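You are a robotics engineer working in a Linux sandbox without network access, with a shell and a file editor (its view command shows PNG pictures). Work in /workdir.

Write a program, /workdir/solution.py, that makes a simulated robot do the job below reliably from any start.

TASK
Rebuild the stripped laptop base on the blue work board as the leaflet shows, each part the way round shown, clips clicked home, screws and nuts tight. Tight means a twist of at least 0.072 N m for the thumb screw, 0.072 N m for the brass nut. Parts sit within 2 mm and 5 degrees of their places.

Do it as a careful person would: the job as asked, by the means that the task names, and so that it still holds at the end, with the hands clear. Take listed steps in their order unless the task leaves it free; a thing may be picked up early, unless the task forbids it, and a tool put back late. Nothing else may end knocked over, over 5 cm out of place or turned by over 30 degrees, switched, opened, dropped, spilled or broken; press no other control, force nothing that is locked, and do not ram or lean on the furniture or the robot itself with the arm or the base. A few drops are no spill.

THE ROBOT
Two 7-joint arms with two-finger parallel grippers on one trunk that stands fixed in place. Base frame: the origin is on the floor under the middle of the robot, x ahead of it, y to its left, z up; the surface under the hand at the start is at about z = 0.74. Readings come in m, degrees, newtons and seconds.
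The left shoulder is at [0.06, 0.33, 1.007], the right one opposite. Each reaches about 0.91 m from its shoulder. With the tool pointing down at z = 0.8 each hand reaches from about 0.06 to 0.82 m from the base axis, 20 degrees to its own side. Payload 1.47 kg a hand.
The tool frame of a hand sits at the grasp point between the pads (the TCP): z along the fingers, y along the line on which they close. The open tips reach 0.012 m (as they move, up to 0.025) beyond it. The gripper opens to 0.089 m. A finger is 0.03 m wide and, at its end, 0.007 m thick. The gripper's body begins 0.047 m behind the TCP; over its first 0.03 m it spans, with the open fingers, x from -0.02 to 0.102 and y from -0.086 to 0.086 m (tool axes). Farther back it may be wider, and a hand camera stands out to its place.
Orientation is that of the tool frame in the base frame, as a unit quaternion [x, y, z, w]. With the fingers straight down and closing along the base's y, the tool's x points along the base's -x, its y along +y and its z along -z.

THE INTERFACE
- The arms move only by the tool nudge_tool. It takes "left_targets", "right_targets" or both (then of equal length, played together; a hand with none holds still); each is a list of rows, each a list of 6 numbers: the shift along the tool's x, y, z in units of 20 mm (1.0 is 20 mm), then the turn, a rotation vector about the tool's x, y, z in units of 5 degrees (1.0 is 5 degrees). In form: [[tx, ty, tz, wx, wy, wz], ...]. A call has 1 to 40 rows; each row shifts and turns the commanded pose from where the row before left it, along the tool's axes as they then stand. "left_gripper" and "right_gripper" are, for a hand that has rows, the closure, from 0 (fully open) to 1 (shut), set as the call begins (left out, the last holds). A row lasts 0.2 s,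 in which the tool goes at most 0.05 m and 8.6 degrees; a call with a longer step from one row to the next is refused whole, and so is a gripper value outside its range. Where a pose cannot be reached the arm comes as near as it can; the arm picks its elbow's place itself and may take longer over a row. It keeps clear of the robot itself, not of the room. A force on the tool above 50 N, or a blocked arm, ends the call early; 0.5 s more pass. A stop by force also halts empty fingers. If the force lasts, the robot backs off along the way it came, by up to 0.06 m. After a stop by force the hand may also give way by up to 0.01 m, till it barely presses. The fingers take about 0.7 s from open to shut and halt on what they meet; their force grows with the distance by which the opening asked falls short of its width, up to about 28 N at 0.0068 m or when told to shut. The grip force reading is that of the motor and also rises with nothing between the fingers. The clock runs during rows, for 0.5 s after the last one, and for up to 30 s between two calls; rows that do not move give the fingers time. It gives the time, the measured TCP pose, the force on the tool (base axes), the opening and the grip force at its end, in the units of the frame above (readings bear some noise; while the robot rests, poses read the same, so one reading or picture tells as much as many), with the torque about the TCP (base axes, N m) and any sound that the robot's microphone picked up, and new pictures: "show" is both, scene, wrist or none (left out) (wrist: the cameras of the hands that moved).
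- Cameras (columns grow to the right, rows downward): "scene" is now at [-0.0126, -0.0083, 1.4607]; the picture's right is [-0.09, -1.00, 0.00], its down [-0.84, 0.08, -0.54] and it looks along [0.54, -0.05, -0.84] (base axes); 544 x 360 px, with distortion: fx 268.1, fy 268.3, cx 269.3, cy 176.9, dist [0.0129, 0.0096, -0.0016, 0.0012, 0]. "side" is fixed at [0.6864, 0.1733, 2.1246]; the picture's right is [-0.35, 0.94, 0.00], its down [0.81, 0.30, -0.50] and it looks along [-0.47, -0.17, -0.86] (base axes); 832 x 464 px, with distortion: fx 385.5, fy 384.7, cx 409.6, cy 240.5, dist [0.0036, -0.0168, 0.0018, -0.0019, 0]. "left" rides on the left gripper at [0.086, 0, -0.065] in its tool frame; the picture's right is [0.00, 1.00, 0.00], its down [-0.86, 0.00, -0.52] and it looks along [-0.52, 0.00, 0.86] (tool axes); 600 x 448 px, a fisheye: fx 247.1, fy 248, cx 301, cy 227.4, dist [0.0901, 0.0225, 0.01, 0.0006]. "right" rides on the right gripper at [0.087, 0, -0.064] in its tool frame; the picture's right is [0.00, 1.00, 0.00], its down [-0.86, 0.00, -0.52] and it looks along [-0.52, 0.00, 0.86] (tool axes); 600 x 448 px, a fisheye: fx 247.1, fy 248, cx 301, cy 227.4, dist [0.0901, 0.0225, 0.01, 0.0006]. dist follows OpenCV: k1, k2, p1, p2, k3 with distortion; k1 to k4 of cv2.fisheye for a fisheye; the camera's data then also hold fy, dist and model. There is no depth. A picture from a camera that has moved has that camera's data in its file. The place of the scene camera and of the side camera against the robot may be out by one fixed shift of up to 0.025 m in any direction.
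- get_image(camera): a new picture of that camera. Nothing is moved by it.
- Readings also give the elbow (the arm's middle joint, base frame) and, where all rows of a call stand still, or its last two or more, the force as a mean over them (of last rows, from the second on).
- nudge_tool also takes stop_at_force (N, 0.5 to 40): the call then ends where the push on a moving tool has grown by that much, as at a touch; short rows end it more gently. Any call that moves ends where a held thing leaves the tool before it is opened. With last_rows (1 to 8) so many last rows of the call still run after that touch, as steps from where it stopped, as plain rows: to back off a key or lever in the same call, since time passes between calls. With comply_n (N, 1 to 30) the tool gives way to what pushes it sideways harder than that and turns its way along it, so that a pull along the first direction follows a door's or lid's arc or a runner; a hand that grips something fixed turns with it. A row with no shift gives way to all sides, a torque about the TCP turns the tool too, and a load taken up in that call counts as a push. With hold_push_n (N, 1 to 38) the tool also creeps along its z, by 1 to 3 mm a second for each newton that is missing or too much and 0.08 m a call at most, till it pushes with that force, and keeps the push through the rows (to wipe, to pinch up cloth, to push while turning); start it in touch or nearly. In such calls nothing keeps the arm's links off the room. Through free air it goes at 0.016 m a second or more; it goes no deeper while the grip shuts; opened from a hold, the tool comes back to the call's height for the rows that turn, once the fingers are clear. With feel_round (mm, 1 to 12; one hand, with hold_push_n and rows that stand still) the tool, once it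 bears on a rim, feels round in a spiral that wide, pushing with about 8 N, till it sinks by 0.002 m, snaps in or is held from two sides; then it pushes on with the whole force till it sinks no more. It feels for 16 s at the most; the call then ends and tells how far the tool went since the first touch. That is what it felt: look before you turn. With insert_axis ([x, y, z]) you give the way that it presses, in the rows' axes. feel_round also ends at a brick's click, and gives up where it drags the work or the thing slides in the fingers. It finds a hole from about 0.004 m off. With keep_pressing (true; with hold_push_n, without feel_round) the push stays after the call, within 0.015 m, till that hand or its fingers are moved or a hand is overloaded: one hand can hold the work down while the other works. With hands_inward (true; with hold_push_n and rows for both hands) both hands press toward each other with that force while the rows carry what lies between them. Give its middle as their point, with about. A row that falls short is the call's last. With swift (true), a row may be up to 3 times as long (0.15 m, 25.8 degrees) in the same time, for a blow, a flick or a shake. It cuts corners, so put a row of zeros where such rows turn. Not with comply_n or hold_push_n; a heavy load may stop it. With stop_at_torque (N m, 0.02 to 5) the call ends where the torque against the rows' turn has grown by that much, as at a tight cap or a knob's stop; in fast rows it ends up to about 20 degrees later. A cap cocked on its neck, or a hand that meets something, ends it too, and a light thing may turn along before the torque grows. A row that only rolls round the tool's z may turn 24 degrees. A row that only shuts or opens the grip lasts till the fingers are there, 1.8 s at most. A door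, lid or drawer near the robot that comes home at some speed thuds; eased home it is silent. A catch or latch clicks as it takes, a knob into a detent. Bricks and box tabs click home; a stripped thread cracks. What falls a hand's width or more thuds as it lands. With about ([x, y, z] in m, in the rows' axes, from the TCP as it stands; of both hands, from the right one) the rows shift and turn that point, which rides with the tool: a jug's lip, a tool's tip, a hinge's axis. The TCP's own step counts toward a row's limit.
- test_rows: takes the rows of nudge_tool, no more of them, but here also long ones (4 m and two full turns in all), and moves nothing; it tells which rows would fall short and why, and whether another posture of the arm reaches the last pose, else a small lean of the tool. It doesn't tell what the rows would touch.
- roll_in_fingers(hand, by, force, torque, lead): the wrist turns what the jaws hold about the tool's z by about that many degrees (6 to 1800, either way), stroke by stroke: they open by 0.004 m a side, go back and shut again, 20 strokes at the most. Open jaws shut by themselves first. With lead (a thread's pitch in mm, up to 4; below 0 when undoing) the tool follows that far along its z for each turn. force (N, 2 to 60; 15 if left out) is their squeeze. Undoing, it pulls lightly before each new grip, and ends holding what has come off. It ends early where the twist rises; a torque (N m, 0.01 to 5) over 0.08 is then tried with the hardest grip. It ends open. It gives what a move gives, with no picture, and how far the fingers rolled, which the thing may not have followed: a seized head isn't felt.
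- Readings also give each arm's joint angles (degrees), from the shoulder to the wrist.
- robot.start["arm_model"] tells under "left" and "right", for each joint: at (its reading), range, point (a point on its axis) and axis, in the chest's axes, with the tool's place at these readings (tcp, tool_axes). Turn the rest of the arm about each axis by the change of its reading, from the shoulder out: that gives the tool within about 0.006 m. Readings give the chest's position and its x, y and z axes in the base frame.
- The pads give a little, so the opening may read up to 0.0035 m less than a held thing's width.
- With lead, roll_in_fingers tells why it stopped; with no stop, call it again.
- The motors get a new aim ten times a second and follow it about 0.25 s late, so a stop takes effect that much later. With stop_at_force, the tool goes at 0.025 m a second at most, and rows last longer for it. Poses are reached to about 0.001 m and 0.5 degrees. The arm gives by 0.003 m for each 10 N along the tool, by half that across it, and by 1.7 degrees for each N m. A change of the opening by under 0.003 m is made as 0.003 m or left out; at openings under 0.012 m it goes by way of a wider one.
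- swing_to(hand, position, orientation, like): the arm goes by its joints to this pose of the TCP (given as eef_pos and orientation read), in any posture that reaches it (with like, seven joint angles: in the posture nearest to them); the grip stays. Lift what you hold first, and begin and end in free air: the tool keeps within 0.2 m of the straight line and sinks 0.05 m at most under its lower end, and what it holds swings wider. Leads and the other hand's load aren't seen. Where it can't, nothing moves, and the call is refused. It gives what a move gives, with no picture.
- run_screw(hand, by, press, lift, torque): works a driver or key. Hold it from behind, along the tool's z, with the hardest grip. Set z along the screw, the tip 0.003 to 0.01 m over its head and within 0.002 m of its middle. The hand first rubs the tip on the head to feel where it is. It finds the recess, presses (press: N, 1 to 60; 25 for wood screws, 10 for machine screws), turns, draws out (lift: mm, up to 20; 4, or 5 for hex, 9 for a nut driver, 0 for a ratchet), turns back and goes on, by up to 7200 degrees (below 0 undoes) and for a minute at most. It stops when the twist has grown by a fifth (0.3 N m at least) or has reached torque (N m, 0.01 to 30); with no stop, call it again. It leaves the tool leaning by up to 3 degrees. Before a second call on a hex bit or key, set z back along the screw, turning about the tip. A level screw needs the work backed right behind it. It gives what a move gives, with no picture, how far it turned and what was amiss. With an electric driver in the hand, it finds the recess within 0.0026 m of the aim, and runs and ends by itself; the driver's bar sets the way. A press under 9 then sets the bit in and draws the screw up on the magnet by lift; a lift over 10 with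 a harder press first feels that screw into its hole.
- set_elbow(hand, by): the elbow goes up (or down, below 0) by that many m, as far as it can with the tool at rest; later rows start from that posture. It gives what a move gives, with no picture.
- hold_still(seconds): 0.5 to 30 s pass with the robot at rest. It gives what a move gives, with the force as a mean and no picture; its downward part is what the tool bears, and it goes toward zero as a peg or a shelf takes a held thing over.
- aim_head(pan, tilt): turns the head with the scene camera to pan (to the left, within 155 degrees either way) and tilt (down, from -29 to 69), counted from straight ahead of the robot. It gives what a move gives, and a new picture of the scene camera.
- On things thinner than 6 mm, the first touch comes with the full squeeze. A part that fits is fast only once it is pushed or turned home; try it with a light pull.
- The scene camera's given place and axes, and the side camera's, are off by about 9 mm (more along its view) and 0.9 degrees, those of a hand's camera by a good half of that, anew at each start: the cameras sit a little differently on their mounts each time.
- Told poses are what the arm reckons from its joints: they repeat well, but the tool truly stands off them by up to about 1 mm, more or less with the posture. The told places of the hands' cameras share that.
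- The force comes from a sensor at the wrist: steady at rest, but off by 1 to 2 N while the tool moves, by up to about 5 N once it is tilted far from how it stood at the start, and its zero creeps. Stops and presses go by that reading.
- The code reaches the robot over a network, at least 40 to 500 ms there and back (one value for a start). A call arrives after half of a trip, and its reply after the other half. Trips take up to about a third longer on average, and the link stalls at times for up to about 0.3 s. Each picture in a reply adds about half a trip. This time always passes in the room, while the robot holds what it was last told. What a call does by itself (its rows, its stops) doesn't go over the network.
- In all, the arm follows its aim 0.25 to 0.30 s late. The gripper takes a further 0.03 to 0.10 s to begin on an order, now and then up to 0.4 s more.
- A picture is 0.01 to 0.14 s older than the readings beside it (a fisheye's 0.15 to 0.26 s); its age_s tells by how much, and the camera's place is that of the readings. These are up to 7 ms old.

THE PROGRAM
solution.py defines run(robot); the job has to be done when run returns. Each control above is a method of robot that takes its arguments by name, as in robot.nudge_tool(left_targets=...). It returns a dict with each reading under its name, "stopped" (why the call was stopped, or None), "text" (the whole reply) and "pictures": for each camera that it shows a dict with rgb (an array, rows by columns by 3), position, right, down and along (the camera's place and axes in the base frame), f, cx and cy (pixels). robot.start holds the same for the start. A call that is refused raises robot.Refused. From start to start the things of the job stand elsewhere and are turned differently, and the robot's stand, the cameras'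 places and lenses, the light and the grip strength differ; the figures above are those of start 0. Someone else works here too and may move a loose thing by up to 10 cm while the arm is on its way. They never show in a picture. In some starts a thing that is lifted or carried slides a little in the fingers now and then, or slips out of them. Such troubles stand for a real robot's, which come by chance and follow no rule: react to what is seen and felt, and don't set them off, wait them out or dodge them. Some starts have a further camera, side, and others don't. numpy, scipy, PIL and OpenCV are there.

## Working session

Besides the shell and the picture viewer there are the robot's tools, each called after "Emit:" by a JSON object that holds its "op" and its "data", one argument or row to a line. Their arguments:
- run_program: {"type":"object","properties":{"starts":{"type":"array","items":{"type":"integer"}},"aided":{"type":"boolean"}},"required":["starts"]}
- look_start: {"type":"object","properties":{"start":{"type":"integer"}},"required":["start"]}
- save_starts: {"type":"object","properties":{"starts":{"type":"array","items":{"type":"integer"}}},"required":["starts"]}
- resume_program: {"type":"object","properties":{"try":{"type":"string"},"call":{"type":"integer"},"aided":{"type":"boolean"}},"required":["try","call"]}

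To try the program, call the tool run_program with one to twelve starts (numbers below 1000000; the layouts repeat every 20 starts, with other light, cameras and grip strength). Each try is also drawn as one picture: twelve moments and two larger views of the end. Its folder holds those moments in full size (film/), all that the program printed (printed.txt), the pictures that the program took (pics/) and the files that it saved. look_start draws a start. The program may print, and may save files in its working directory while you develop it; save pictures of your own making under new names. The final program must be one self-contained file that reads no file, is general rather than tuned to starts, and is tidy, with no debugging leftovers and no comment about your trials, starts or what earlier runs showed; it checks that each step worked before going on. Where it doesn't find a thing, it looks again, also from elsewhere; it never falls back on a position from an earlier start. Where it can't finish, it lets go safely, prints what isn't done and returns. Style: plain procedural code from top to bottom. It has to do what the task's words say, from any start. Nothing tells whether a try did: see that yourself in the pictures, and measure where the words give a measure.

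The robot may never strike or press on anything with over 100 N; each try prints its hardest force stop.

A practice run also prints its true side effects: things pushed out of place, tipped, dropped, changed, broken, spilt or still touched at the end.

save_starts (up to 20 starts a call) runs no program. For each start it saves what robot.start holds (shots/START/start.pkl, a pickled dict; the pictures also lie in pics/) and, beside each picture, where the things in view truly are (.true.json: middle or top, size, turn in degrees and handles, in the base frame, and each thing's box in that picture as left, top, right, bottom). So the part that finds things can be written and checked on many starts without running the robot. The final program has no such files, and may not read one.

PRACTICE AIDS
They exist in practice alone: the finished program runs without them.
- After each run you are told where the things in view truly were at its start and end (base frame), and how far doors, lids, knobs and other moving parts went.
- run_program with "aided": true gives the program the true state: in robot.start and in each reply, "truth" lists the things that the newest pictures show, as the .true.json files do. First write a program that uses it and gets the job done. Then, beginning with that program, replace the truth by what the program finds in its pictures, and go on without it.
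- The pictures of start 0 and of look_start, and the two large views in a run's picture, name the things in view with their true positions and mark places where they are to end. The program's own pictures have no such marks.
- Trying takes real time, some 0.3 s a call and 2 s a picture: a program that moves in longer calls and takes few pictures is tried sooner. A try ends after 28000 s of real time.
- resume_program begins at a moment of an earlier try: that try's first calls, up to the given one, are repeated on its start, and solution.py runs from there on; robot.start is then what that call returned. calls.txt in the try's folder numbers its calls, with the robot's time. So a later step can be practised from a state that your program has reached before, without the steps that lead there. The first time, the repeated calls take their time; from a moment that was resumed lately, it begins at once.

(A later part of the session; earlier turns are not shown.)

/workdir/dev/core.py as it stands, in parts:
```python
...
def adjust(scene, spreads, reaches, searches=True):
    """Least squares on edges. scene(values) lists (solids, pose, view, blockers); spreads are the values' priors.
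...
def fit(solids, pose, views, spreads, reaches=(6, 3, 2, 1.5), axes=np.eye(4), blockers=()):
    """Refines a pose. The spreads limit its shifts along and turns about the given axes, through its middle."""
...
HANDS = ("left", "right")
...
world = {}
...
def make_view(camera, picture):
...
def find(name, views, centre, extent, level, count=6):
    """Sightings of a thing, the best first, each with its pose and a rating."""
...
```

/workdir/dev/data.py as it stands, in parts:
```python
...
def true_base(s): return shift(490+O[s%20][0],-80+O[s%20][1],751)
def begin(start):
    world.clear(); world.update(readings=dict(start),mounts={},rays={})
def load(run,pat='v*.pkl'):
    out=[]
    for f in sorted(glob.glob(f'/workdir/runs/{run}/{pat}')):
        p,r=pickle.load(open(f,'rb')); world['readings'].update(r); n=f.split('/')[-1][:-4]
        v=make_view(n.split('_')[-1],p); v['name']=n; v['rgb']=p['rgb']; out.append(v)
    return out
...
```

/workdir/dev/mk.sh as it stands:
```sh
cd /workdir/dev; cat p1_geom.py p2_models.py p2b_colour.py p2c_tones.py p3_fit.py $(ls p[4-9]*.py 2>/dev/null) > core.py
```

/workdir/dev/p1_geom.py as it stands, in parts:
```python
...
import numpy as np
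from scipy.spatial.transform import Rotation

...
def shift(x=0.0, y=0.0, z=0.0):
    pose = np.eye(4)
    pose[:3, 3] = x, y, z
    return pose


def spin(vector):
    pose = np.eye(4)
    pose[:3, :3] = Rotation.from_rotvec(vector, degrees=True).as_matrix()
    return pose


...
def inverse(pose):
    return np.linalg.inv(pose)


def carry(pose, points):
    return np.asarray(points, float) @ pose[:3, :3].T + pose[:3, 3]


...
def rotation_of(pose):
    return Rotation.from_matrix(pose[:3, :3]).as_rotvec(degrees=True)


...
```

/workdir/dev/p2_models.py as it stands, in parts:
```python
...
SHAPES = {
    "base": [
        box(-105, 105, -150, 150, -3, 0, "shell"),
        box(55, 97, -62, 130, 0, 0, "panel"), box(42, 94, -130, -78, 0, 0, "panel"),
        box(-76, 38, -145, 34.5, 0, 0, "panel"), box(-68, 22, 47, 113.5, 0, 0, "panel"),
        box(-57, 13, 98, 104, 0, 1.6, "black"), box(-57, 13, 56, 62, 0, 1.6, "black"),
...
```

```bash
cd /workdir/dev; cat view.py colstat.py mfit.py; ls ../runs/008_start0; cat ../runs/008_start0/printed.txt | tail -30; ls ../pics ../shots/0 ../shots/0/pics
```

```text
import sys,glob,pickle; sys.path.insert(0,'/workdir/dev')
from base import *
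def cal(run='005_start0'): return pickle.load(open(f'/workdir/dev/cal_{run}.pkl','rb'))
def byname(P,n): return [p for p in P if p['name']==n][0]
def visible(p,c):
    px=project(p,c); return px[1]>15 and np.hypot(px[0]-300,px[1]-227)<280 and (px[1]<255 or (abs(px[0]-300)<80 and px[1]<330))
def nearest(P,c,n=1):
    Q=[p for p in P if visible(p,c)]
    return sorted(Q,key=lambda p:np.linalg.norm(np.array(p['position'])-c))[:n]
def ticks(im,c,size,res,step=10,o=(0,0)):
    im=im.copy();h,w=im.shape[:2]
    for x in range(int(np.ceil((c[0]-o[0]-size[0]/2)*1000/step))*step,int((c[0]-o[0]+size[0]/2)*1000)+1,step):
        v=int(round((h-1)/2-(x/1000+o[0]-c[0])/res)); cv2.line(im,(0,v),(8,v),(255,255,0)); cv2.putText(im,str(x),(9,v+4),0,0.38,(255,255,0))
        for y in range(int(np.ceil((c[1]-o[1]-size[1]/2)*1000/step))*step,int((c[1]-o[1]+size[1]/2)*1000)+1,step):
            u=int(round((w-1)/2-(y/1000+o[1]-c[1])/res)); cv2.circle(im,(u,v),1,(255,0,255),-1)
    for y in range(int(np.ceil((c[1]-o[1]-size[1]/2)*1000/step))*step,int((c[1]-o[1]+size[1]/2)*1000)+1,step):
        u=int(round((w-1)/2-(y/1000+o[1]-c[1])/res)); cv2.line(im,(u,0),(u,8),(255,255,0)); cv2.putText(im,str(y),(u-12,20),0,0.38,(255,255,0))
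    return im
def gam(im,g=0.7): return (255*(im/255.)**g).astype(np.uint8)
def pv(p,c,size,res,step=10,o=(0,0),g=0.75):
    im=ticks(gam(plan_view(p,c,size,res),g),c,size,res,step,o)
    d=(np.array(p['position'])-c)*1000
    cv2.putText(im,f"{p.get('name','')} z{c[2]*1000:.0f} cam {d[0]:.0f},{d[1]:.0f},{d[2]:.0f}",(30,im.shape[0]-5),0,0.4,(0,255,255))
    return im
def sheet(ims,cols,path='/tmp/a.png'):
    h=max(i.shape[0] for i in ims);w=max(i.shape[1] for i in ims)
    ims=[np.pad(i,((0,h-i.shape[0]+2),(0,w-i.shape[1]+2),(0,0))) for i in ims]
    while len(ims)%cols: ims.append(ims[0]*0)
    cv2.imwrite(path,np.vstack([np.hstack(ims[i:i+cols]) for i in range(0,len(ims),cols)])[:,:,::-1])
def mosaic(P,c,size,res):
    w,h=int(size[1]/res),int(size[0]/res); u,v=np.meshgrid(np.arange(w),np.arange(h))
    X=np.stack([c[0]+((h-1)/2-v)*res,c[1]+((w-1)/2-u)*res,np.full(u.shape,c[2])],-1)
    best=np.full((h,w),1e9); out=np.zeros((h,w,3),np.uint8)
    for p in P:
        px=project(p,X).astype(np.float32); d=np.linalg.norm(X-p['position'],axis=2)
        ok=(px[...,1]>5)&(px[...,1]<255)&(np.hypot(px[...,0]-300,px[...,1]-227)<280)&(d<best)
        out[ok]=cv2.remap(p['rgb'],px[...,0],px[...,1],cv2.INTER_CUBIC)[ok]; best[ok]=d[ok]
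    return out
def allcal(runs=('005_start0','006_start0')):
    out=[]
    for k,r in enumerate(runs):
        for p in cal(r):
            p['name']='abcdefg'[k]+p['name'][1:]; out.append(p)
    return out
def facing(p,c,size,res):
    c=np.array(c,float); d=c-p['position']; d/=np.linalg.norm(d)
    up=np.array([0,0,1.]) if d[2]>-0.97 else np.array([1.,0,0])
    ex=np.cross(d,up); ex/=np.linalg.norm(ex); ey=np.cross(d,ex)
    n=int(size/res); return c-(ex+ey)*res*(n-1)/2,ex*res,ey*res,n
def fv(p,c,size,res,g=0.75):
    o,ex,ey,n=facing(p,c,size,res)
    im=gam(warp(p,o,ex,ey,n,n,cv2.INTER_LANCZOS4),g); d=(np.array(p['position'])-c)*1000
    cv2.putText(im,f"{p.get('name','')} {d[0]:.0f},{d[1]:.0f},{d[2]:.0f}",(3,n-5),0,0.4,(0,255,255)); return im
def spread(P,c,n):
    c=np.array(c); Q=nearest(P,c,14); u=lambda p:(np.array(p['position'])-c)/np.linalg.norm(np.array(p['position'])-c)
    out=[max(Q,key=lambda q:u(q)[2]**3/np.linalg.norm(np.array(q['position'])-c))]
    while len(out)<n:
        out.append(max(Q,key=lambda q:min(np.linalg.norm(u(q)-u(o)) for o in out)/np.linalg.norm(np.array(q['position'])-c)**2))
    return out
import sys; sys.path.insert(0,'/workdir/dev')
from mfit import *
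from collections import defaultdict
def rays_of(view,px):
    p=dict(view,position=view['pose'][:3,3],right=view['pose'][:3,0],down=view['pose'][:3,1],along=view['pose'][:3,2]); return V.rays(p,px)
def gather(D,name,T,v):
    S=SHAPES[name]; C=np.concatenate([s['corners'] for s in S]); px=project(v,carry(T,C))
    lo=np.maximum(px.min(0)-14,0).astype(int); hi=np.minimum(px.max(0)+14,[599,447]).astype(int)
    if (hi-lo).min()<16: return
    u,w=np.meshgrid(np.arange(lo[0],hi[0]),np.arange(lo[1],hi[1])); P=np.c_[u.ravel(),w.ravel()]
    eye=v['pose'][:3,3]; d=np.linalg.norm(T[:3,3]-eye); X=eye+rays_of(v,P)*d; B=inverse(T)
    col,sh=cast(S,carry(B,eye),carry(B,X)); ok=in_sight(v,X)&(np.linalg.norm(rays_of(v,P)[:,:2],axis=1)<0.82)
    col=np.where(np.isfinite(sh),col,-1).reshape(u.shape); t=v['tones'][lo[1]:hi[1],lo[0]:hi[0]]; ok=ok.reshape(u.shape)
    for c in np.unique(col):
        if c<0: continue
        m=(col==c)&ok; e=cv2.erode(m.astype(np.uint8),np.ones((3,3)))>0
        if e.sum()<0.3*m.sum(): e=cv2.erode(m.astype(np.uint8),np.ones((2,2)))>0
        x=t[e]
        if len(x)>2: D[COLOUR_NAMES[c],name].append(x[np.random.randint(len(x),size=min(60,3*len(x)))])
    ring=(cv2.dilate((col>=0).astype(np.uint8),np.ones((17,17)))>0)&~(cv2.dilate((col>=0).astype(np.uint8),np.ones((5,5)))>0)&ok
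    x=t[ring]
    if len(x)>10:
        x=x[np.random.randint(len(x),size=40)]
        D['board','-'].append(x[x[:,1]>0.4])
        if T[2,3]<747: D['table','-'].append(x[x[:,1]<0.2])
def st(x):
    q=np.percentile(x,[7,50,93],axis=0); return (q[0]+q[2]+2*q[1])/4,(q[2]-q[0])/2.95
def report(D,write=False,show=True):
    out={}
    for c in COLOUR_NAMES:
        K=[k for k in D if k[0]==c]
        if not K or c=='any': continue
        X=[np.concatenate(D[k]) for k in K]
        if show:
            for k,x in zip(K,X): m,s=st(x); print('   %-11s %-12s'%k,len(x),m.round(2),s.round(2))
        m,s=st(np.concatenate([x[np.random.randint(len(x),size=2000)] for x in X if len(x)])); out[c]=np.r_[m,np.hypot(s,[0.07,0.04,0.02])]
    out={'any':np.array([0,0.1,0,0.9,0.7,0.3]),**out}
    if write:
        L=['    "%s": (%s),'%(c,', '.join('%.2f'%v for v in x).replace('-0.00','0.00')) for c,x in out.items()]
        open('/workdir/dev/p2b_colour.py','w').write('# ---------------------------------------------------------------- colours\n\n# Usual brightness, blueness and greenness of each material, then the spread of each.\nCOLOURS = {\n'+'\n'.join(L)+'\n}\n')
if __name__=='__main__':
    np.set_printoptions(precision=2,suppress=True,linewidth=170)
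    P=[mkview(p) for p in V.allcal()]; D=defaultdict(list)
    L=[(k,start_pose(k)) for k in SHAPES]+[('screw',shift(280.4,273.4,746)@turn('z',-124)@turn('y',90)@shift(0,0,-2.5))]
    for k,T in L:
        S=SHAPES[k]; c=carry(T,np.concatenate([s['corners'] for s in S]).mean(0))
        T2,a=fit(S,T,good_views(P,c,30 if k=='base' else 10,260 if k=='base' else 190),[3,3,1,.02,.02,3]); print(k,T2[:3,3],'%.1f %.2f'%(yaw_of(T2),a))
        for v in good_views(P,c,25,260): gather(D,k,T2,v)
    pickle.dump(D,open('col0.pkl','wb')); report(D,True)
import sys,pickle,time; sys.path.insert(0,'/workdir/dev')
import view as V
from core import *
def mkview(p):
    T=np.eye(4); T[:3,:3]=V.cam_axes(p); T[:3,3]=np.array(p['position'])*1000
    tool=np.eye(4); tool[:3,:3]=p['R']; tool[:3,3]=p['tcp']*1000
    fing=[box(-18,18,41,90,-70,15,'black'),box(-18,18,-90,-41,-70,15,'black')]
    return dict(p,pose=T,picture=p['rgb'].astype(np.float32),tones=tones_of(p['rgb'].astype(np.float32)),blockers=[(fing,tool)])
def overlay(view,items,c,size,N=300,g=0.75):
    p=dict(view,position=view['pose'][:3,3]/1000,right=view['pose'][:3,0],down=view['pose'][:3,1],along=view['pose'][:3,2])
    c=np.array(c)/1000; size/=1000
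    im=V.fv(p,c,size,size/N,g); o,ex,ey,n=V.facing(p,c,size,size/N); d=c-p['position']; d/=np.linalg.norm(d)
    for solids,pose in items:
        pts=carry(pose,outline(solids,pose,view)[0])/1000
        r=pts-p['position']; q=p['position']+r*((c-p['position'])@d/(r@d))[:,None]-o
        for u,v in zip(q@ex/(ex@ex),q@ey/(ey@ey)):
            if 0<=u<n-1 and 0<=v<n-1: im[int(v+.5),int(u+.5)]=(255,0,255)
    return im
START0={'base':(490,-80,752,0),'fan':(346,-508,748,178),'speaker':(382,252,748,-5),'drive':(510,135,748,0),'switch card':(418,265,756,0),'port card':(425,125,756,0),'jack':(312,243,748,-73),
'mainboard':(558,-370,762,0),'processor':(335,-152,756,0),'heat sink':(368,-305,766,0),'nut':(314,-292,748,0),'memory':(335,38,756,0),'cell':(342,120,756,0),'radio card':(335,-218,756,0),'battery':(592,210,748,0),'foam':(352,215,748,0)}
def start_pose(k):
    if k=='screw': return shift(487,357,754)@turn('z',-52)@turn('y',90)@shift(0,0,-2.5)
    x,y,z,a=START0[k]; return shift(x-0.6,y+0.4,z)@turn('z',a)
def good_views(P,c,n=10,rmax=190):
    Q=[p for p in P if in_sight(p,np.array([c]))[0] and np.linalg.norm(p['pose'][:3,3]-c)<rmax]
    return sorted(Q,key=lambda p:np.linalg.norm(p['pose'][:3,3]-c))[:n]
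def solid_fit(solids,i,pose,views,free=(1,1,1,1,1,1)):
    """refit the bounding extents of solid i: x0 x1 y0 y1 z0 z1"""
    s=solids[i]; lo,hi=s['corners'].min(0),s['corners'].max(0); val=np.zeros(6); ext=np.maximum(hi-lo,1e-6)
    def mp(pts,v):
        f=(pts-lo)/ext
        if s['printed']: f[:,2]=1
        return pts+v[[0,2,4]]*(1-f)+v[[1,3,5]]*f
    def on(pts):
        d=pts@s['normals'].T-s['limits']; return (d.max(1)<1e-3)&((np.abs(d)<1e-3).sum(1)>=2)
    E=[]
    for w in views:
        e=edge_strengths(solids,pose,w,5)
        if e:
            m=on(e['points'])
            if m.sum()>3: E.append((w,{k:(x[m] if k!='steps' else x) for k,x in e.items()}))
    if not E: return None
    for reach in (3,2,1.5,1,1):
        def off(v): return [np.sum((project(w,carry(pose,mp(e['points'],v)))-e['pixels'])*e['normals'],1) for w,e in E]
        o=off(val); M=[edge_offsets(e,x,reach) for (w,e),x in zip(E,o)]
        r=np.concatenate(o)-np.concatenate([m[0] for m in M]); W=np.concatenate([m[1] for m in M])
        J=np.array([(np.concatenate(off(val+d*0.01))-np.concatenate(o))/0.01 for d in np.eye(6)]).T
        ch=np.zeros(6); pr=np.where(free,1/1.5**2,1e6)
        for k in range(4):
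            t=2*W/(1+((r+J@ch)/(reach/2))**2); ch=-np.linalg.solve((J.T*t)@J+np.diag(pr),(J.T*t)@r+pr*val)
        val=val+ch
    return np.c_[lo,hi].ravel(),val,len(r),np.median(np.abs(r+J@ch))
if __name__=='__main__':
    np.set_printoptions(precision=1,suppress=True,linewidth=170)
    P=[mkview(p) for p in V.allcal()]
    for k in sys.argv[1:] or SHAPES:
        S=SHAPES[k]; T=start_pose(k); c=carry(T,np.concatenate([s['corners'] for s in S]).mean(0))
        Q=good_views(P,c,30 if k=='base' else 10,260 if k=='base' else 190); t=time.time()
        T2,a=fit(S,T,Q,[3,3,.02 if k not in('base','heat sink') else 2,.02,.02,3])
        print(k,len(Q),'pos',T2[:3,3],'yaw %.2f agree %.2f t %.1f'%(yaw_of(T2),a,time.time()-t))
        for i in range(len(S)):
            r=solid_fit(S,i,T2,Q,(1,1,1,1,S[i]['corners'][:,2].min()<0 or (k=='heat sink' and i==0),1))
            if r: print('   ',i,S[i]['colours'][-2],r[0],'->',r[0]+r[1],r[2],'%.2f'%r[3])
calls.txt
film
film.png
pics
printed.txt
solution.py
start.pkl
touch_left.pkl
touch_right.pkl
v001_survey_left.pkl
v002_survey_right.pkl
v003_survey_left.pkl
v004_survey_right.pkl
v005_survey_left.pkl
v006_survey_right.pkl
v007_survey_left.pkl
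v008_survey_right.pkl
v009_survey_left.pkl
v010_high_left.pkl
v011_low_left.pkl
v012_low_left.pkl
v013_low_left.pkl
v014_survey_right.pkl
v015_high_right.pkl
v016_low_right.pkl
v017_low_right.pkl
v018_low_right.pkl
[490. -80. 751.]
survey left 9.2 [379.2 177.2 891.5] [  43.8  -17.1  -18.   146.9   -6.8   49.7 -138.7] 28
survey right 9.2 [ 369.6 -356.5  890.6] [  12.5  -26.9  -17.4  154.7   -9.9   51.4 -136.8] 30
survey left 11.1 [548.1 184.3 891. ] [  38.2   13.1  -22.9  114.9    6.3   53.  -147.6] 36
survey right 11.1 [ 541.1 -353.9  890.7] [  16.3    7.9  -19.8  121.2    3.4   51.5 -145.8] 38
survey left 12.9 [539.8 345.  891.1] [  27.3    8.1  -30.   121.6    5.6   51.4 -147.4] 45
survey right 12.9 [ 531.1 -514.9  892.2] [   4.2   12.9  -27.   115.4    6.9   53.3 -148. ] 48
survey left 15.0 [371.9 342.8 891. ] [  26.2  -28.5  -28.2  154.1  -16.8   52.8 -130.2] 54
survey right 15.0 [ 354.3 -516.3  890.2] [  -2.   -20.   -30.   147.9  -12.7   50.3 -134.3] 56
survey left 17.9 [378.  -17.8 891.3] [  55.2    5.6   -7.9  123.4    1.1   51.2 -144.1] 65
high left 19.9 [519.8 -82.6 892.1] [  49.9   32.5  -10.4   85.3    6.4   62.4 -146.3] 73
low left 21.6 [ 470.7 -134.3  805.8] [  53.8   39.3   -6.7   88.7    5.1   52.3 -142.9] 79
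low left 24.9 [ 470.  -135.2  806.1] [ 66.6  41.9 -23.3  87.6  19.1  54.6 -66.5] 91
low left 28.3 [ 470.  -135.   806.1] [ 77.9  46.8 -39.3  86.9  32.7  58.3  11.8] 103
touch left stopped in row 19 (left hand): the force on the tool changed by as much as was asked; the commanded pose now lies on the row's line, as far along as the tool got [ 469.9 -135.   775.7] [0.  0.  0.6] 32.7
survey right 38.5 [ 378.8 -154.2  891.1] [  33.8  -14.3   -4.9  145.2   -1.7   49.1 -142.7] 142
high right 40.4 [520.2 -87.2 890.8] [  32.6   14.2   -5.1  112.3    1.3   53.6 -143.7] 149
low right 42.1 [ 469.4 -135.4  806.1] [  30.8   12.    -5.4  131.7    2.1   36.3 -141.6] 156
low right 45.4 [ 470.7 -134.5  805.7] [ 38.8  12.5 -13.4 131.5   5.1  36.4 -58.8] 170
low right 48.7 [ 470.3 -135.2  806.3] [ 51.1  13.4 -25.6 131.3   9.5  37.   23. ] 184
touch right stopped in row 19 (right hand): the force on the tool changed by as much as was asked; the commanded pose now lies on the row's line, as far along as the tool got [ 470.3 -135.1  775.6] [0.  0.1 0.4] 53.1
../pics:
leaf_row0.png
leaf_row1.png
leaf_row2.png

../shots/0:
pics
start.pkl

../shots/0/pics:
000_left.json
000_left.png
000_left.true.json
000_right.json
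000_right.png
000_right.true.json
000_scene.json
000_scene.png
000_scene.true.json
000_side.json
000_side.png
000_side.true.json
```

View /workdir/start0/pics/000_scene.png

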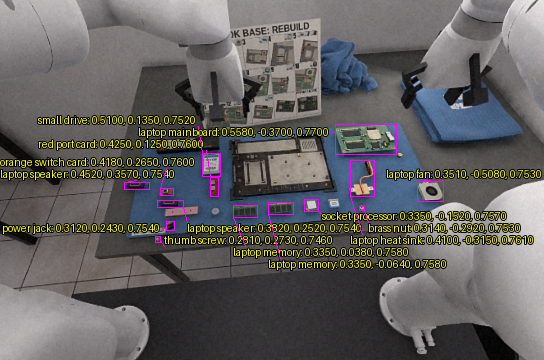

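```bash
cd /workdir/dev; cat > p6_calib.py <<'EOF'
# ---------------------------------------------------------------- calibrating the hand cameras

def remounted(view, mount):
    return {**view, "pose": view["told"] @ mount}


def solve_mount(views, base):
    """How a hand's camera really sits, and where the base lies, from views of the base at several wrist angles."""
    seen = []
    for view in views:
        sightings = find("base", [view], base[:2, 3], (30, 30), base[2, 3] - 3, 2)
        if sightings and sightings[0]["rating"] > 1.5:
            seen.append((view, fit(SHAPES["base"], sightings[0]["pose"], [view], [5, 5, 8, 1.5, 1.5, 2], (8, 4, 2, 1.5))[0]))
    if len(seen) < 3:
        return None

    def parts(values, mount, base):
        return mount @ shift(*values[:3]) @ spin(values[3:6]), base @ shift(*values[6:9]) @ spin(values[9:])

    def misses(values):
        mount, pose = parts(values, np.eye(4), base)
        marks = np.array([(60, 0, 0), (-60, 0, 0), (0, -120, 0), (0, 60, 0)])
        gaps = [carry(view["told"] @ mount @ inverse(view["pose"]) @ single, marks) - carry(pose, marks) for view, single in seen]
        return np.r_[np.ravel(gaps), values / spreads]

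    spreads = np.array([8, 8, 8, 1, 1, 1, 20, 20, 0.1, 0.1, 0.1, 5])
    mount, base = parts(least_squares(misses, np.zeros(12), loss="soft_l1").x, np.eye(4), base)

    def scene(values):
        trial, pose = parts(values, mount, base)
        return [(SHAPES["base"], pose, remounted(view, trial), ()) for view, _ in seen]

    values, agreement = adjust(scene, [3, 3, 3, 1, 1, 1, 3, 3, 0.01, 0.05, 0.05, 1], (4, 2.5, 1.5, 1.5), False)
    return (*parts(values, mount, base), agreement)
EOF
sed -i 's/^from scipy.spatial.transform import Rotation/from scipy.optimize import least_squares\nfrom scipy.spatial.transform import Rotation/' p1_geom.py; sh mk.sh
cat > tc.py <<'EOF'
from data import *
out={}
for s in (0,2,3,4,5,9):
    run=f'008_start{s}'; begin(pickle.load(open(f'/workdir/runs/{run}/start.pkl','rb')))
    for h in HANDS:
        Vs=load(run,f'v*_[hl]*_{h}.pkl'); touch=pickle.load(open(f'/workdir/runs/{run}/touch_{h}.pkl','rb'))
        B=true_base(s)@shift(7,-9,0); B[2,3]=touch[2,3]-24.5; t=time.time()
        r=solve_mount(Vs,B)
        if r is None: print(s,h,None); continue
        m,b,a=r; out[s,h]=(m,b)
        tool=inverse(Vs[1]['tool'])@Vs[1]['told']@m
        print(s,h,'mount',m[:3,3],rotation_of(m),'cam in tool',tool[:3,3],'base',(b-true_base(s))[:3,3],rotation_of(b),'%.2f %.1fs'%(a,time.time()-t))
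pickle.dump(out,open('mounts008.pkl','wb'))
EOF
python tc.py
```

```text
0 left mount [ 2.54 -3.92 -2.99] [-0.32 -0.1   0.15] cam in tool [ 91.81   3.24 -65.5 ] base [-1.39 -0.24  0.2 ] [0.06 0.06 0.06] 0.64 1.0s
0 right mount [-0.29  6.24  9.66] [-0.64  0.12  0.45] cam in tool [ 77.16  -0.09 -59.65] base [-1.16  0.43  0.1 ] [0.03 0.03 0.03] 0.71 1.2s
2 left mount [ 4.88 -2.51 -0.09] [-0.14 -0.63 -0.08] cam in tool [ 88.23   5.   -63.59] base [ 1.  -0.1  0.1] [-0.01 -0.02 -0.1 ] 0.71 0.9s
2 right mount [ 4.07 -5.08  5.72] [ 0.01 -0.61  0.22] cam in tool [ 87.13   4.38 -57.5 ] base [ 1.19 -0.22 -0.1 ] [ 0.02 -0.02 -0.3 ] 0.71 1.2s
3 left mount [-1.67  2.99  2.59] [-0.4  -0.    0.07] cam in tool [ 82.01  -1.92 -64.74] base [ 0.56  0.03 -0.2 ] [ 0.04  0.02 -0.42] 0.68 0.9s
3 right mount [ 6.24 -2.08  3.26] [ 0.96 -0.64  0.32] cam in tool [ 85.61   6.72 -61.17] base [ 2.26  0.26 -0.  ] [ 0.16 -0.04 -0.81] 0.49 1.0s
4 left mount [-1.42  0.65 -1.25] [-0.44 -0.39  0.33] cam in tool [ 86.06  -0.94 -66.65] base [-0.1  -0.03 -0.4 ] [ 0.01  0.05 -0.4 ] 0.74 0.9s
4 right mount [1.16 0.87 7.92] [-0.49  0.13  0.26] cam in tool [ 80.97   1.57 -58.62] base [ 0.6   0.68 -0.1 ] [ 0.02 -0.04  0.3 ] 0.72 1.1s
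5 left mount [-3.28  1.26  4.2 ] [ 0.23  0.14 -0.4 ] cam in tool [ 82.77  -3.2  -62.56] base [-0.    0.35 -0.3 ] [ 0.04 -0.   -0.01] 0.65 1.1s
5 right mount [ 3.87  1.72 -1.89] [-0.58  0.52  0.46] cam in tool [ 85.93   4.63 -67.46] base [-0.16  0.49 -0.4 ] [0.03 0.   0.04] 0.71 1.1s
9 left mount [-1.49 -2.79  4.94] [-0.2  -0.44  0.38] cam in tool [ 85.71  -1.66 -59.76] base [ 0.8  -0.79 -0.3 ] [ 0.02 -0.04 -0.52] 0.60 0.8s
9 right mount [-3.82 -0.99  1.44] [ 0.2  -0.51  0.23] cam in tool [ 85.2   -3.7  -63.64] base [ 1.46 -0.03  0.2 ] [-0.01 -0.04 -0.36] 0.67 1.0s
```

```bash
cd /workdir/dev; cat > tc.py <<'EOF'
from data import *
out={}
for s in (0,2,3,4,5,9):
    run=f'008_start{s}'; begin(pickle.load(open(f'/workdir/runs/{run}/start.pkl','rb')))
    for h in HANDS:
        Vs=load(run,f'v*_{h}.pkl'); Vs=[Vs[1]]+Vs[4:]; touch=pickle.load(open(f'/workdir/runs/{run}/touch_{h}.pkl','rb'))
        B=true_base(s)@shift(7,-9,0); B[2,3]=touch[2,3]-24.5; t=time.time()
        r=solve_mount(Vs,B)
        if r is None: print(s,h,None); continue
        m,b,a=r; out[s,h]=(m,b)
        tool=inverse(Vs[1]['tool'])@Vs[1]['told']@m
        print(s,h,'mount',m[:3,3],rotation_of(m),'cam in tool',tool[:3,3],'base',(b-true_base(s))[:3,3],rotation_of(b),'%.2f %.1fs'%(a,time.time()-t))
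        for v in Vs:
            p,a=fit(SHAPES['base'],b,[remounted(v,m)],[3,3,3,.5,.5,1],(4,2,1.5,1.5)); d=inverse(b)@p
            print('      ',v['name'],carry(d,[-20,-55,0])-[-20,-55,0],rotation_of(d),'%.2f'%a)
pickle.dump(out,open('mounts008.pkl','wb'))
EOF
python tc.py
```

```text
0 left mount [ 2.89 -3.72 -2.92] [-0.27 -0.25  0.4 ] cam in tool [ 91.18   3.63 -66.12] base [-1.16 -0.25  0.2 ] [ 0.04  0.07 -0.21] 0.64 1.2s
       v003_survey_left [-0.52  0.39 -2.16] [ 0.13 -0.25  0.  ] 0.80
       v009_survey_left [0.01 0.06 0.58] [-0.06 -0.06  0.08] 0.69
       v010_high_left [-0.33  0.03 -0.54] [ 0.03 -0.13 -0.03] 0.69
       v011_low_left [ 0.44  0.58 -0.68] [ 0.1  -0.09  0.05] 0.75
       v012_low_left [ 0.62  0.   -0.13] [ 0.15  0.02 -0.06] 0.72
       v013_low_left [-0.06 -0.    0.07] [-0.01  0.29 -0.05] 0.76
0 right mount [-0.21  6.26  9.68] [-0.63  0.1   0.43] cam in tool [ 76.71  -0.33 -59.84] base [-1.17  0.39  0.1 ] [0.05 0.04 0.03] 0.72 1.4s
       v004_survey_right [0.59 0.42 0.12] [ 0.    0.04 -0.23] 0.72
       v014_survey_right [-0.26 -0.33  0.07] [ 0.24 -0.03 -0.  ] 0.74
       v015_high_right [-0.11 -0.16 -0.57] [ 0.08 -0.09 -0.01] 0.76
       v016_low_right [ 0.1   0.19 -0.2 ] [0.07 0.   0.  ] 0.76
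       v017_low_right [ 0.18 -0.06  0.23] [-0.17  0.16 -0.04] 0.73
       v018_low_right [0.   0.02 0.06] [-0.01  0.2   0.02] 0.76
2 left mount [ 4.92 -2.39 -0.08] [-0.1  -0.66 -0.03] cam in tool [ 88.01   4.71 -64.13] base [ 1.04 -0.1   0.1 ] [-0.02 -0.03 -0.15] 0.71 1.0s
       v003_survey_left [-0.57  0.13 -0.22] [ 0.1  -0.19  0.03] 0.77
       v009_survey_left [-0.08  0.04  0.26] [ 0.01 -0.1   0.09] 0.70
       v010_high_left [-0.26 -0.13  0.17] [ 0.04 -0.17 -0.  ] 0.73
       v011_low_left [ 0.44  0.21 -0.81] [ 0.19 -0.09  0.07] 0.76
       v012_low_left [-0.09  0.03  0.16] [ 0.02  0.02 -0.02] 0.72
       v013_low_left [0.01 0.05 0.05] [-0.07  0.03 -0.01] 0.77
2 right mount [ 3.47 -4.95  5.71] [ 0.08 -0.39 -0.03] cam in tool [ 86.8    3.54 -57.68] base [ 0.93 -0.2  -0.1 ] [ 0.01 -0.03 -0.  ] 0.70 1.4s
       v004_survey_right [ 0.1   0.4  -0.53] [-0.02  0.13 -0.07] 0.73
       v014_survey_right [-0.34 -0.35  0.38] [-0.09 -0.02 -0.14] 0.74
       v015_high_right [-0.09 -0.18  0.23] [-0.03 -0.07  0.03] 0.71
       v016_low_right [0.01 0.27 0.24] [-0.04  0.01  0.03] 0.77
       v017_low_right [0.05 0.14 0.19] [-0.03  0.03  0.01] 0.68
       v018_low_right [-0.09  0.06 -0.33] [ 0.   -0.1  -0.03] 0.75
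3 left mount [-2.03  3.16  2.59] [-0.32  0.15 -0.17] cam in tool [ 81.54  -2.48 -65.08] base [ 0.31 -0.   -0.2 ] [ 0.04  0.02 -0.13] 0.67 1.1s
       v003_survey_left [ 0.05 -0.03  0.16] [0.08 0.07 0.07] 0.74
       v009_survey_left [-0.07 -0.08 -0.17] [-0.02 -0.08  0.09] 0.67
       v010_high_left [ 0.08 -0.2  -0.15] [-0.01 -0.13  0.04] 0.71
       v011_low_left [ 0.06  0.06 -0.24] [ 0.18 -0.16  0.04] 0.73
       v012_low_left [-0.07  0.47 -0.02] [ 0.12  0.2  -0.03] 0.67
       v013_low_left [ 0.03 -0.02  0.1 ] [-0.01  0.11 -0.04] 0.73
3 right mount [ 6.22 -3.69  3.76] [ 0.28 -0.51 -0.01] cam in tool [ 86.53   6.45 -60.08] base [ 1.82 -0.11 -0.  ] [ 0.12  0.01 -0.38] 0.51 1.2s
       v004_survey_right [ 0.42  0.25 -0.62] [-0.16  0.16 -0.04] 0.76
       v014_survey_right [-0.58 -1.59 -0.37] [-0.05  0.06  0.  ] 0.73
       v015_high_right [1.   2.02 2.34] [ 0.14 -0.35  0.1 ] 0.71
       v016_low_right [-0.13  0.05  0.36] [-0.01 -0.03  0.07] 0.77
       v017_low_right [-0.46 -0.08  0.29] [-0.05  0.05  0.04] 0.68
       v018_low_right [ 0.18 -0.1   0.26] [-0.06 -0.19  0.06] 0.72
4 left mount [-1.77  0.76 -1.27] [-0.39 -0.25  0.15] cam in tool [ 85.54  -1.78 -66.72] base [-0.3  -0.05 -0.4 ] [ 0.01  0.05 -0.18] 0.74 1.0s
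       v003_survey_left [-0.77 -0.26 -0.01] [0.01 0.01 0.07] 0.72
       v009_survey_left [ 0.17 -0.17 -0.18] [-0.   -0.1   0.14] 0.71
       v010_high_left [-0.05 -0.29  0.16] [ 0.02 -0.    0.01] 0.75
       v011_low_left [ 0.1   0.25 -0.24] [0.11 0.01 0.05] 0.77
       v012_low_left [-0.01  0.17  0.2 ] [ 0.06  0.13 -0.04] 0.76
       v013_low_left [0.07 0.02 0.05] [-0.05  0.19 -0.01] 0.78
4 right mount [1.16 1.01 7.97] [-0.44  0.11  0.34] cam in tool [ 80.19   1.58 -58.65] base [ 0.63  0.65 -0.1 ] [ 0.02 -0.03  0.21] 0.70 1.3s
       v004_survey_right [-1.15  0.45 -0.78] [-0.03  0.08 -0.06] 0.74
       v014_survey_right [ 0.25 -0.07 -0.09] [ 0.04 -0.05 -0.08] 0.78
       v015_high_right [-0.09  0.11 -0.42] [ 0.   -0.08 -0.02] 0.77
       v016_low_right [ 0.09  0.11 -0.31] [ 0.08 -0.04  0.04] 0.78
       v017_low_right [ 0.29 -0.19  0.4 ] [-0.1   0.07  0.05] 0.73
       v018_low_right [-0.01  0.16  0.05] [-0.07  0.1   0.02] 0.73
5 left mount [-3.44  1.32  4.2 ] [ 0.26  0.2  -0.48] cam in tool [ 82.68  -2.75 -62.01] base [-0.1   0.36 -0.3 ] [ 0.04 -0.01  0.09] 0.63 1.2s
       v003_survey_left [ 0.7   0.05 -0.21] [0.05 0.02 0.  ] 0.68
       v009_survey_left [ 0.12 -0.03 -0.15] [-0.06 -0.13  0.02] 0.59
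       v010_high_left [-0.06 -0.16  0.64] [-0.12  0.05 -0.01] 0.64
       v011_low_left [-0.01 -0.14 -0.03] [ 0.07 -0.01  0.  ] 0.71
       v012_low_left [-0.14  0.17  0.21] [-0.03  0.12  0.02] 0.60
       v013_low_left [ 0.08 -0.04 -0.19] [ 0.06 -0.03  0.02] 0.66
5 right mount [ 3.86  1.64 -1.91] [-0.62  0.52  0.48] cam in tool [ 86.26   4.33 -67.25] base [-0.14  0.48 -0.4 ] [0.03 0.   0.02] 0.71 1.3s
       v004_survey_right [ 0.19  0.44 -0.47] [-0.    0.13 -0.04] 0.72
       v014_survey_right [-0.39 -0.12  0.14] [-0.04 -0.04 -0.05] 0.73
       v015_high_right [ 0.01  0.02 -0.42] [ 0.01 -0.13  0.  ] 0.71
       v016_low_right [ 0.03  0.13 -0.17] [ 0.08 -0.11  0.01] 0.75
       v017_low_right [ 0.12 -0.14  0.26] [-0.13  0.1  -0.03] 0.73
       v018_low_right [0.01 0.1  0.01] [-0.02  0.07 -0.  ] 0.73
9 left mount [-2.17 -2.39  5.01] [-0.   -0.18 -0.02] cam in tool [ 84.6   -2.58 -59.85] base [ 0.37 -0.92 -0.3 ] [ 0.03 -0.   -0.03] 0.62 1.0s
       v003_survey_left [-0.47 -0.13  0.8 ] [-0.09 -0.11 -0.09] 0.72
       v009_survey_left [ 0.53 -0.44 -0.19] [0.14 0.05 0.2 ] 0.64
       v010_high_left [ 0.07 -0.08  0.86] [-0.23 -0.    0.13] 0.64
       v011_low_left [-0.14  0.19  0.17] [-0.05  0.1  -0.07] 0.70
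       v012_low_left [-0.25  0.05 -0.06] [-0.34 -0.01 -0.08] 0.65
       v013_low_left [-0.1   0.19 -0.38] [ 0.03 -0.3  -0.05] 0.71
9 right mount [-4.53 -0.73  1.47] [ 0.31 -0.25 -0.1 ] cam in tool [ 84.47  -4.23 -63.18] base [1.12 0.04 0.2 ] [-0.01 -0.05  0.04] 0.66 1.2s
       v004_survey_right [ 0.38  0.8  -0.68] [ 0.05  0.14 -0.14] 0.64
       v014_survey_right [ 0.37 -0.01 -0.3 ] [-0.04 -0.07 -0.1 ] 0.67
       v015_high_right [-0.05 -0.19  0.38] [-0.16 -0.09 -0.02] 0.67
       v016_low_right [-0.01  0.25 -0.06] [ 0.02 -0.04 -0.01] 0.73
       v017_low_right [-0.01  0.08  0.45] [ 0.01  0.12 -0.04] 0.71
       v018_low_right [-0.06  0.02 -0.47] [ 0.1  -0.19  0.01] 0.70
```

```bash
cd /workdir/dev; cat > t.py <<'EOF'
from data import *
for s in (3,):
    run=f'008_start{s}'; begin(pickle.load(open(f'/workdir/runs/{run}/start.pkl','rb')))
    for h in HANDS:
        for f in sorted(glob.glob(f'/workdir/runs/{run}/v*_{h}.pkl')):
            p,r=pickle.load(open(f,'rb')); world['readings'].update(r); v=make_view(h,p); d=inverse(v['tool'])@v['told']
            print(f[-22:],d[:3,3],rotation_of(d),p['age_s'],r[h+'_orientation'],r[h+'_eef_pos'],p['position'],r[h+'_joint angles'])
print(p.keys(),r.keys())
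EOF
python t.py; cat ../runs/008_start3/calls.txt | tail -32 | cut -c1-200
```

```text
3/v001_survey_left.pkl [ 86.12  -0.85 -65.28] [-24.49 -24.32  87.64] 0.224 [-0.392, 0.92, 0.0, -0.002] [0.4674, 0.3988, 0.8911] [0.41 0.34 0.96] [4.8, -4.8, -14.3, 135.5, -1.6, 49.4, -142.2]
3/v003_survey_left.pkl [ 85.96  -0.91 -65.33] [-24.47 -24.3   87.54] 0.227 [-0.375, 0.927, -0.001, 0.0] [0.6385, 0.397, 0.8909] [0.58 0.34 0.96] [3.0, 25.9, -11.4, 95.7, 5.9, 58.9, -146.3]
3/v005_survey_left.pkl [ 86.37  -0.3  -65.44] [-24.43 -24.39  87.6 ] 0.251 [-0.491, 0.871, 0.004, 0.0] [0.6311, 0.555, 0.8919] [0.59 0.48 0.96] [-9.5, 32.5, -15.5, 85.9, 8.8, 62.9, -147.8]
3/v007_survey_left.pkl [ 86.29  -0.59 -65.1 ] [-24.49 -24.35  87.54] 0.248 [-0.55, 0.835, -0.001, 0.0] [0.4554, 0.5557, 0.8898] [0.42 0.48 0.95] [-7.0, 3.0, -23.0, 127.2, 1.7, 50.0, -144.2]
3/v009_survey_left.pkl [ 85.58  -0.45 -65.67] [-24.31 -24.28  87.65] 0.228 [-0.172, 0.985, 0.001, 0.002] [0.4781, 0.2032, 0.8912] [0.4  0.17 0.96] [16.1, -0.6, 0.8, 131.0, -0.2, 49.6, -143.2]
rt3/v010_high_left.pkl [ 86.2   -0.6  -64.96] [-24.51 -24.33  87.6 ] 0.255 [-0.157, 0.988, -0.001, -0.003] [0.6184, 0.1328, 0.8916] [0.54 0.11 0.96] [17.2, 27.5, 2.7, 92.5, -1.3, 60.3, -141.7]
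art3/v011_low_left.pkl [ 85.91  -0.25 -65.41] [-24.4  -24.24  87.62] 0.238 [-0.109, 0.994, 0.0, 0.003] [0.5696, 0.0643, 0.8062] [0.49 0.05 0.87] [24.7, 30.9, 3.2, 102.5, -2.6, 46.5, -138.2]
art3/v012_low_left.pkl [ 86.21  -0.84 -65.44] [-24.48 -24.26  87.64] 0.245 [0.753, -0.658, -0.001, -0.001] [0.5699, 0.0651, 0.8059] [ 0.58 -0.02  0.87] [38.1, 31.7, -12.1, 101.9, 8.6, 47.3, -60.4]
art3/v013_low_left.pkl [ 87.28   0.16 -65.41] [-24.42 -24.48  87.55] 0.239 [1.0, 0.021, 0.0, 0.003] [0.5701, 0.0655, 0.8064] [0.66 0.07 0.87] [51.0, 34.2, -27.4, 101.7, 20.5, 48.9, 16.5]
/v002_survey_right.pkl [ 85.57   0.32 -65.16] [-24.32 -24.35  87.56] 0.211 [0.109, 0.994, 0.002, 0.0] [0.4795, -0.1378, 0.8912] [ 0.4  -0.12  0.96] [33.1, 3.8, -8.7, 125.8, 0.9, 50.4, -143.7]
/v004_survey_right.pkl [ 85.66   0.55 -65.1 ] [-24.26 -24.34  87.54] 0.225 [0.172, 0.985, 0.001, -0.001] [0.6475, -0.1436, 0.8912] [ 0.57 -0.11  0.96] [24.6, 32.6, -9.3, 84.9, 5.8, 63.0, -146.1]
/v006_survey_right.pkl [ 86.02   1.13 -65.17] [-24.37 -24.39  87.63] 0.215 [0.298, 0.955, 0.001, 0.002] [0.6429, -0.3035, 0.8912] [ 0.57 -0.25  0.96] [16.2, 26.3, -16.2, 95.7, 8.4, 58.9, -148.0]
/v008_survey_right.pkl [ 85.78   0.72 -65.17] [-24.31 -24.41  87.61] 0.212 [0.283, 0.959, 0.0, -0.002] [0.4734, -0.3, 0.8914] [ 0.4  -0.25  0.96] [20.1, -4.8, -15.8, 135.3, -1.7, 49.5, -141.7]
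/v014_survey_right.pkl [ 85.32   0.23 -65.21] [-24.33 -24.36  87.61] 0.23 [-0.044, 0.999, 0.001, 0.0] [0.4793, 0.0539, 0.8907] [0.39 0.05 0.96] [37.8, 22.9, 5.4, 99.8, -2.4, 57.4, -141.0]
t3/v015_high_right.pkl [ 85.48   0.38 -64.47] [-24.2  -24.3   87.65] 0.23 [-0.01, 1.0, -0.001, 0.001] [0.6134, 0.1163, 0.8915] [0.53 0.12 0.96] [38.6, 69.8, 1.8, 20.0, -1.8, 90.3, -141.9]
rt3/v016_low_right.pkl [ 85.52   0.48 -65.03] [-24.35 -24.35  87.61] 0.227 [0.02, 1.0, 0.0, -0.001] [0.5694, 0.0646, 0.8059] [0.48 0.07 0.87] [36.4, 44.2, 1.8, 80.0, -1.5, 56.0, -139.1]
rt3/v017_low_right.pkl [ 86.33   1.01 -65.18] [-24.23 -24.44  87.57] 0.211 [0.691, 0.723, 0.0, -0.001] [0.5701, 0.0658, 0.8053] [0.57 0.15 0.87] [46.2, 45.1, -11.9, 79.4, 10.3, 56.6, -60.5]
rt3/v018_low_right.pkl [ 87.28  -0.23 -65.11] [-24.47 -24.45  87.53] 0.228 [0.998, 0.069, 0.001, -0.001] [0.5696, 0.0647, 0.8071] [0.66 0.08 0.87] [58.2, 47.9, -29.1, 79.4, 24.9, 59.0, 16.3]
dict_keys(['position', 'right', 'down', 'along', 'f', 'cx', 'cy', 'fy', 'dist', 'model', 'age_s', 'rgb']) dict_keys(['stopped', 'time', 'left_eef_pos', 'left_orientation', 'left_force', 'left_moment', 'left_finger_gap', 'left_grasp_force', 'left_joint angles', 'left_elbow', 'right_eef_pos', 'right_orientation', 'right_force', 'right_moment', 'right_finger_gap', 'right_grasp_force', 'right_joint angles', 'right_elbow', 'chest position', 'chest axes', 'head pan, tilt', "left joints allow a turn about the tool's z of", "right joints allow a turn about the tool's z of", 'taken', 'left_mean force', 'right_mean force', 'stopped in row 18 (left hand)', 'right hand out of reach, approached as far as the arm can'])
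7 6.0 s get_image
8 6.1 s get_image
9 7.8 s nudge_tool
10 7.9 s get_image
11 8.0 s get_image
12 9.6 s nudge_tool
13 9.6 s get_image
14 9.7 s get_image
15 12.2 s nudge_tool
16 12.3 s get_image
17 14.1 s nudge_tool
18 14.2 s get_image
19 15.8 s nudge_tool
20 15.8 s get_image
21 19.0 s nudge_tool
22 19.1 s get_image
23 22.3 s nudge_tool
24 22.3 s get_image
25 26.5 s nudge_tool
26 29.7 s nudge_tool
27 32.2 s nudge_tool
28 32.2 s get_image
29 33.8 s nudge_tool
30 33.9 s get_image
31 35.7 s nudge_tool
32 35.8 s get_image
33 39.0 s nudge_tool
34 39.0 s get_image
35 42.2 s nudge_tool
36 42.3 s get_image
37 46.5 s nudge_tool
38 49.7 s nudge_tool
```

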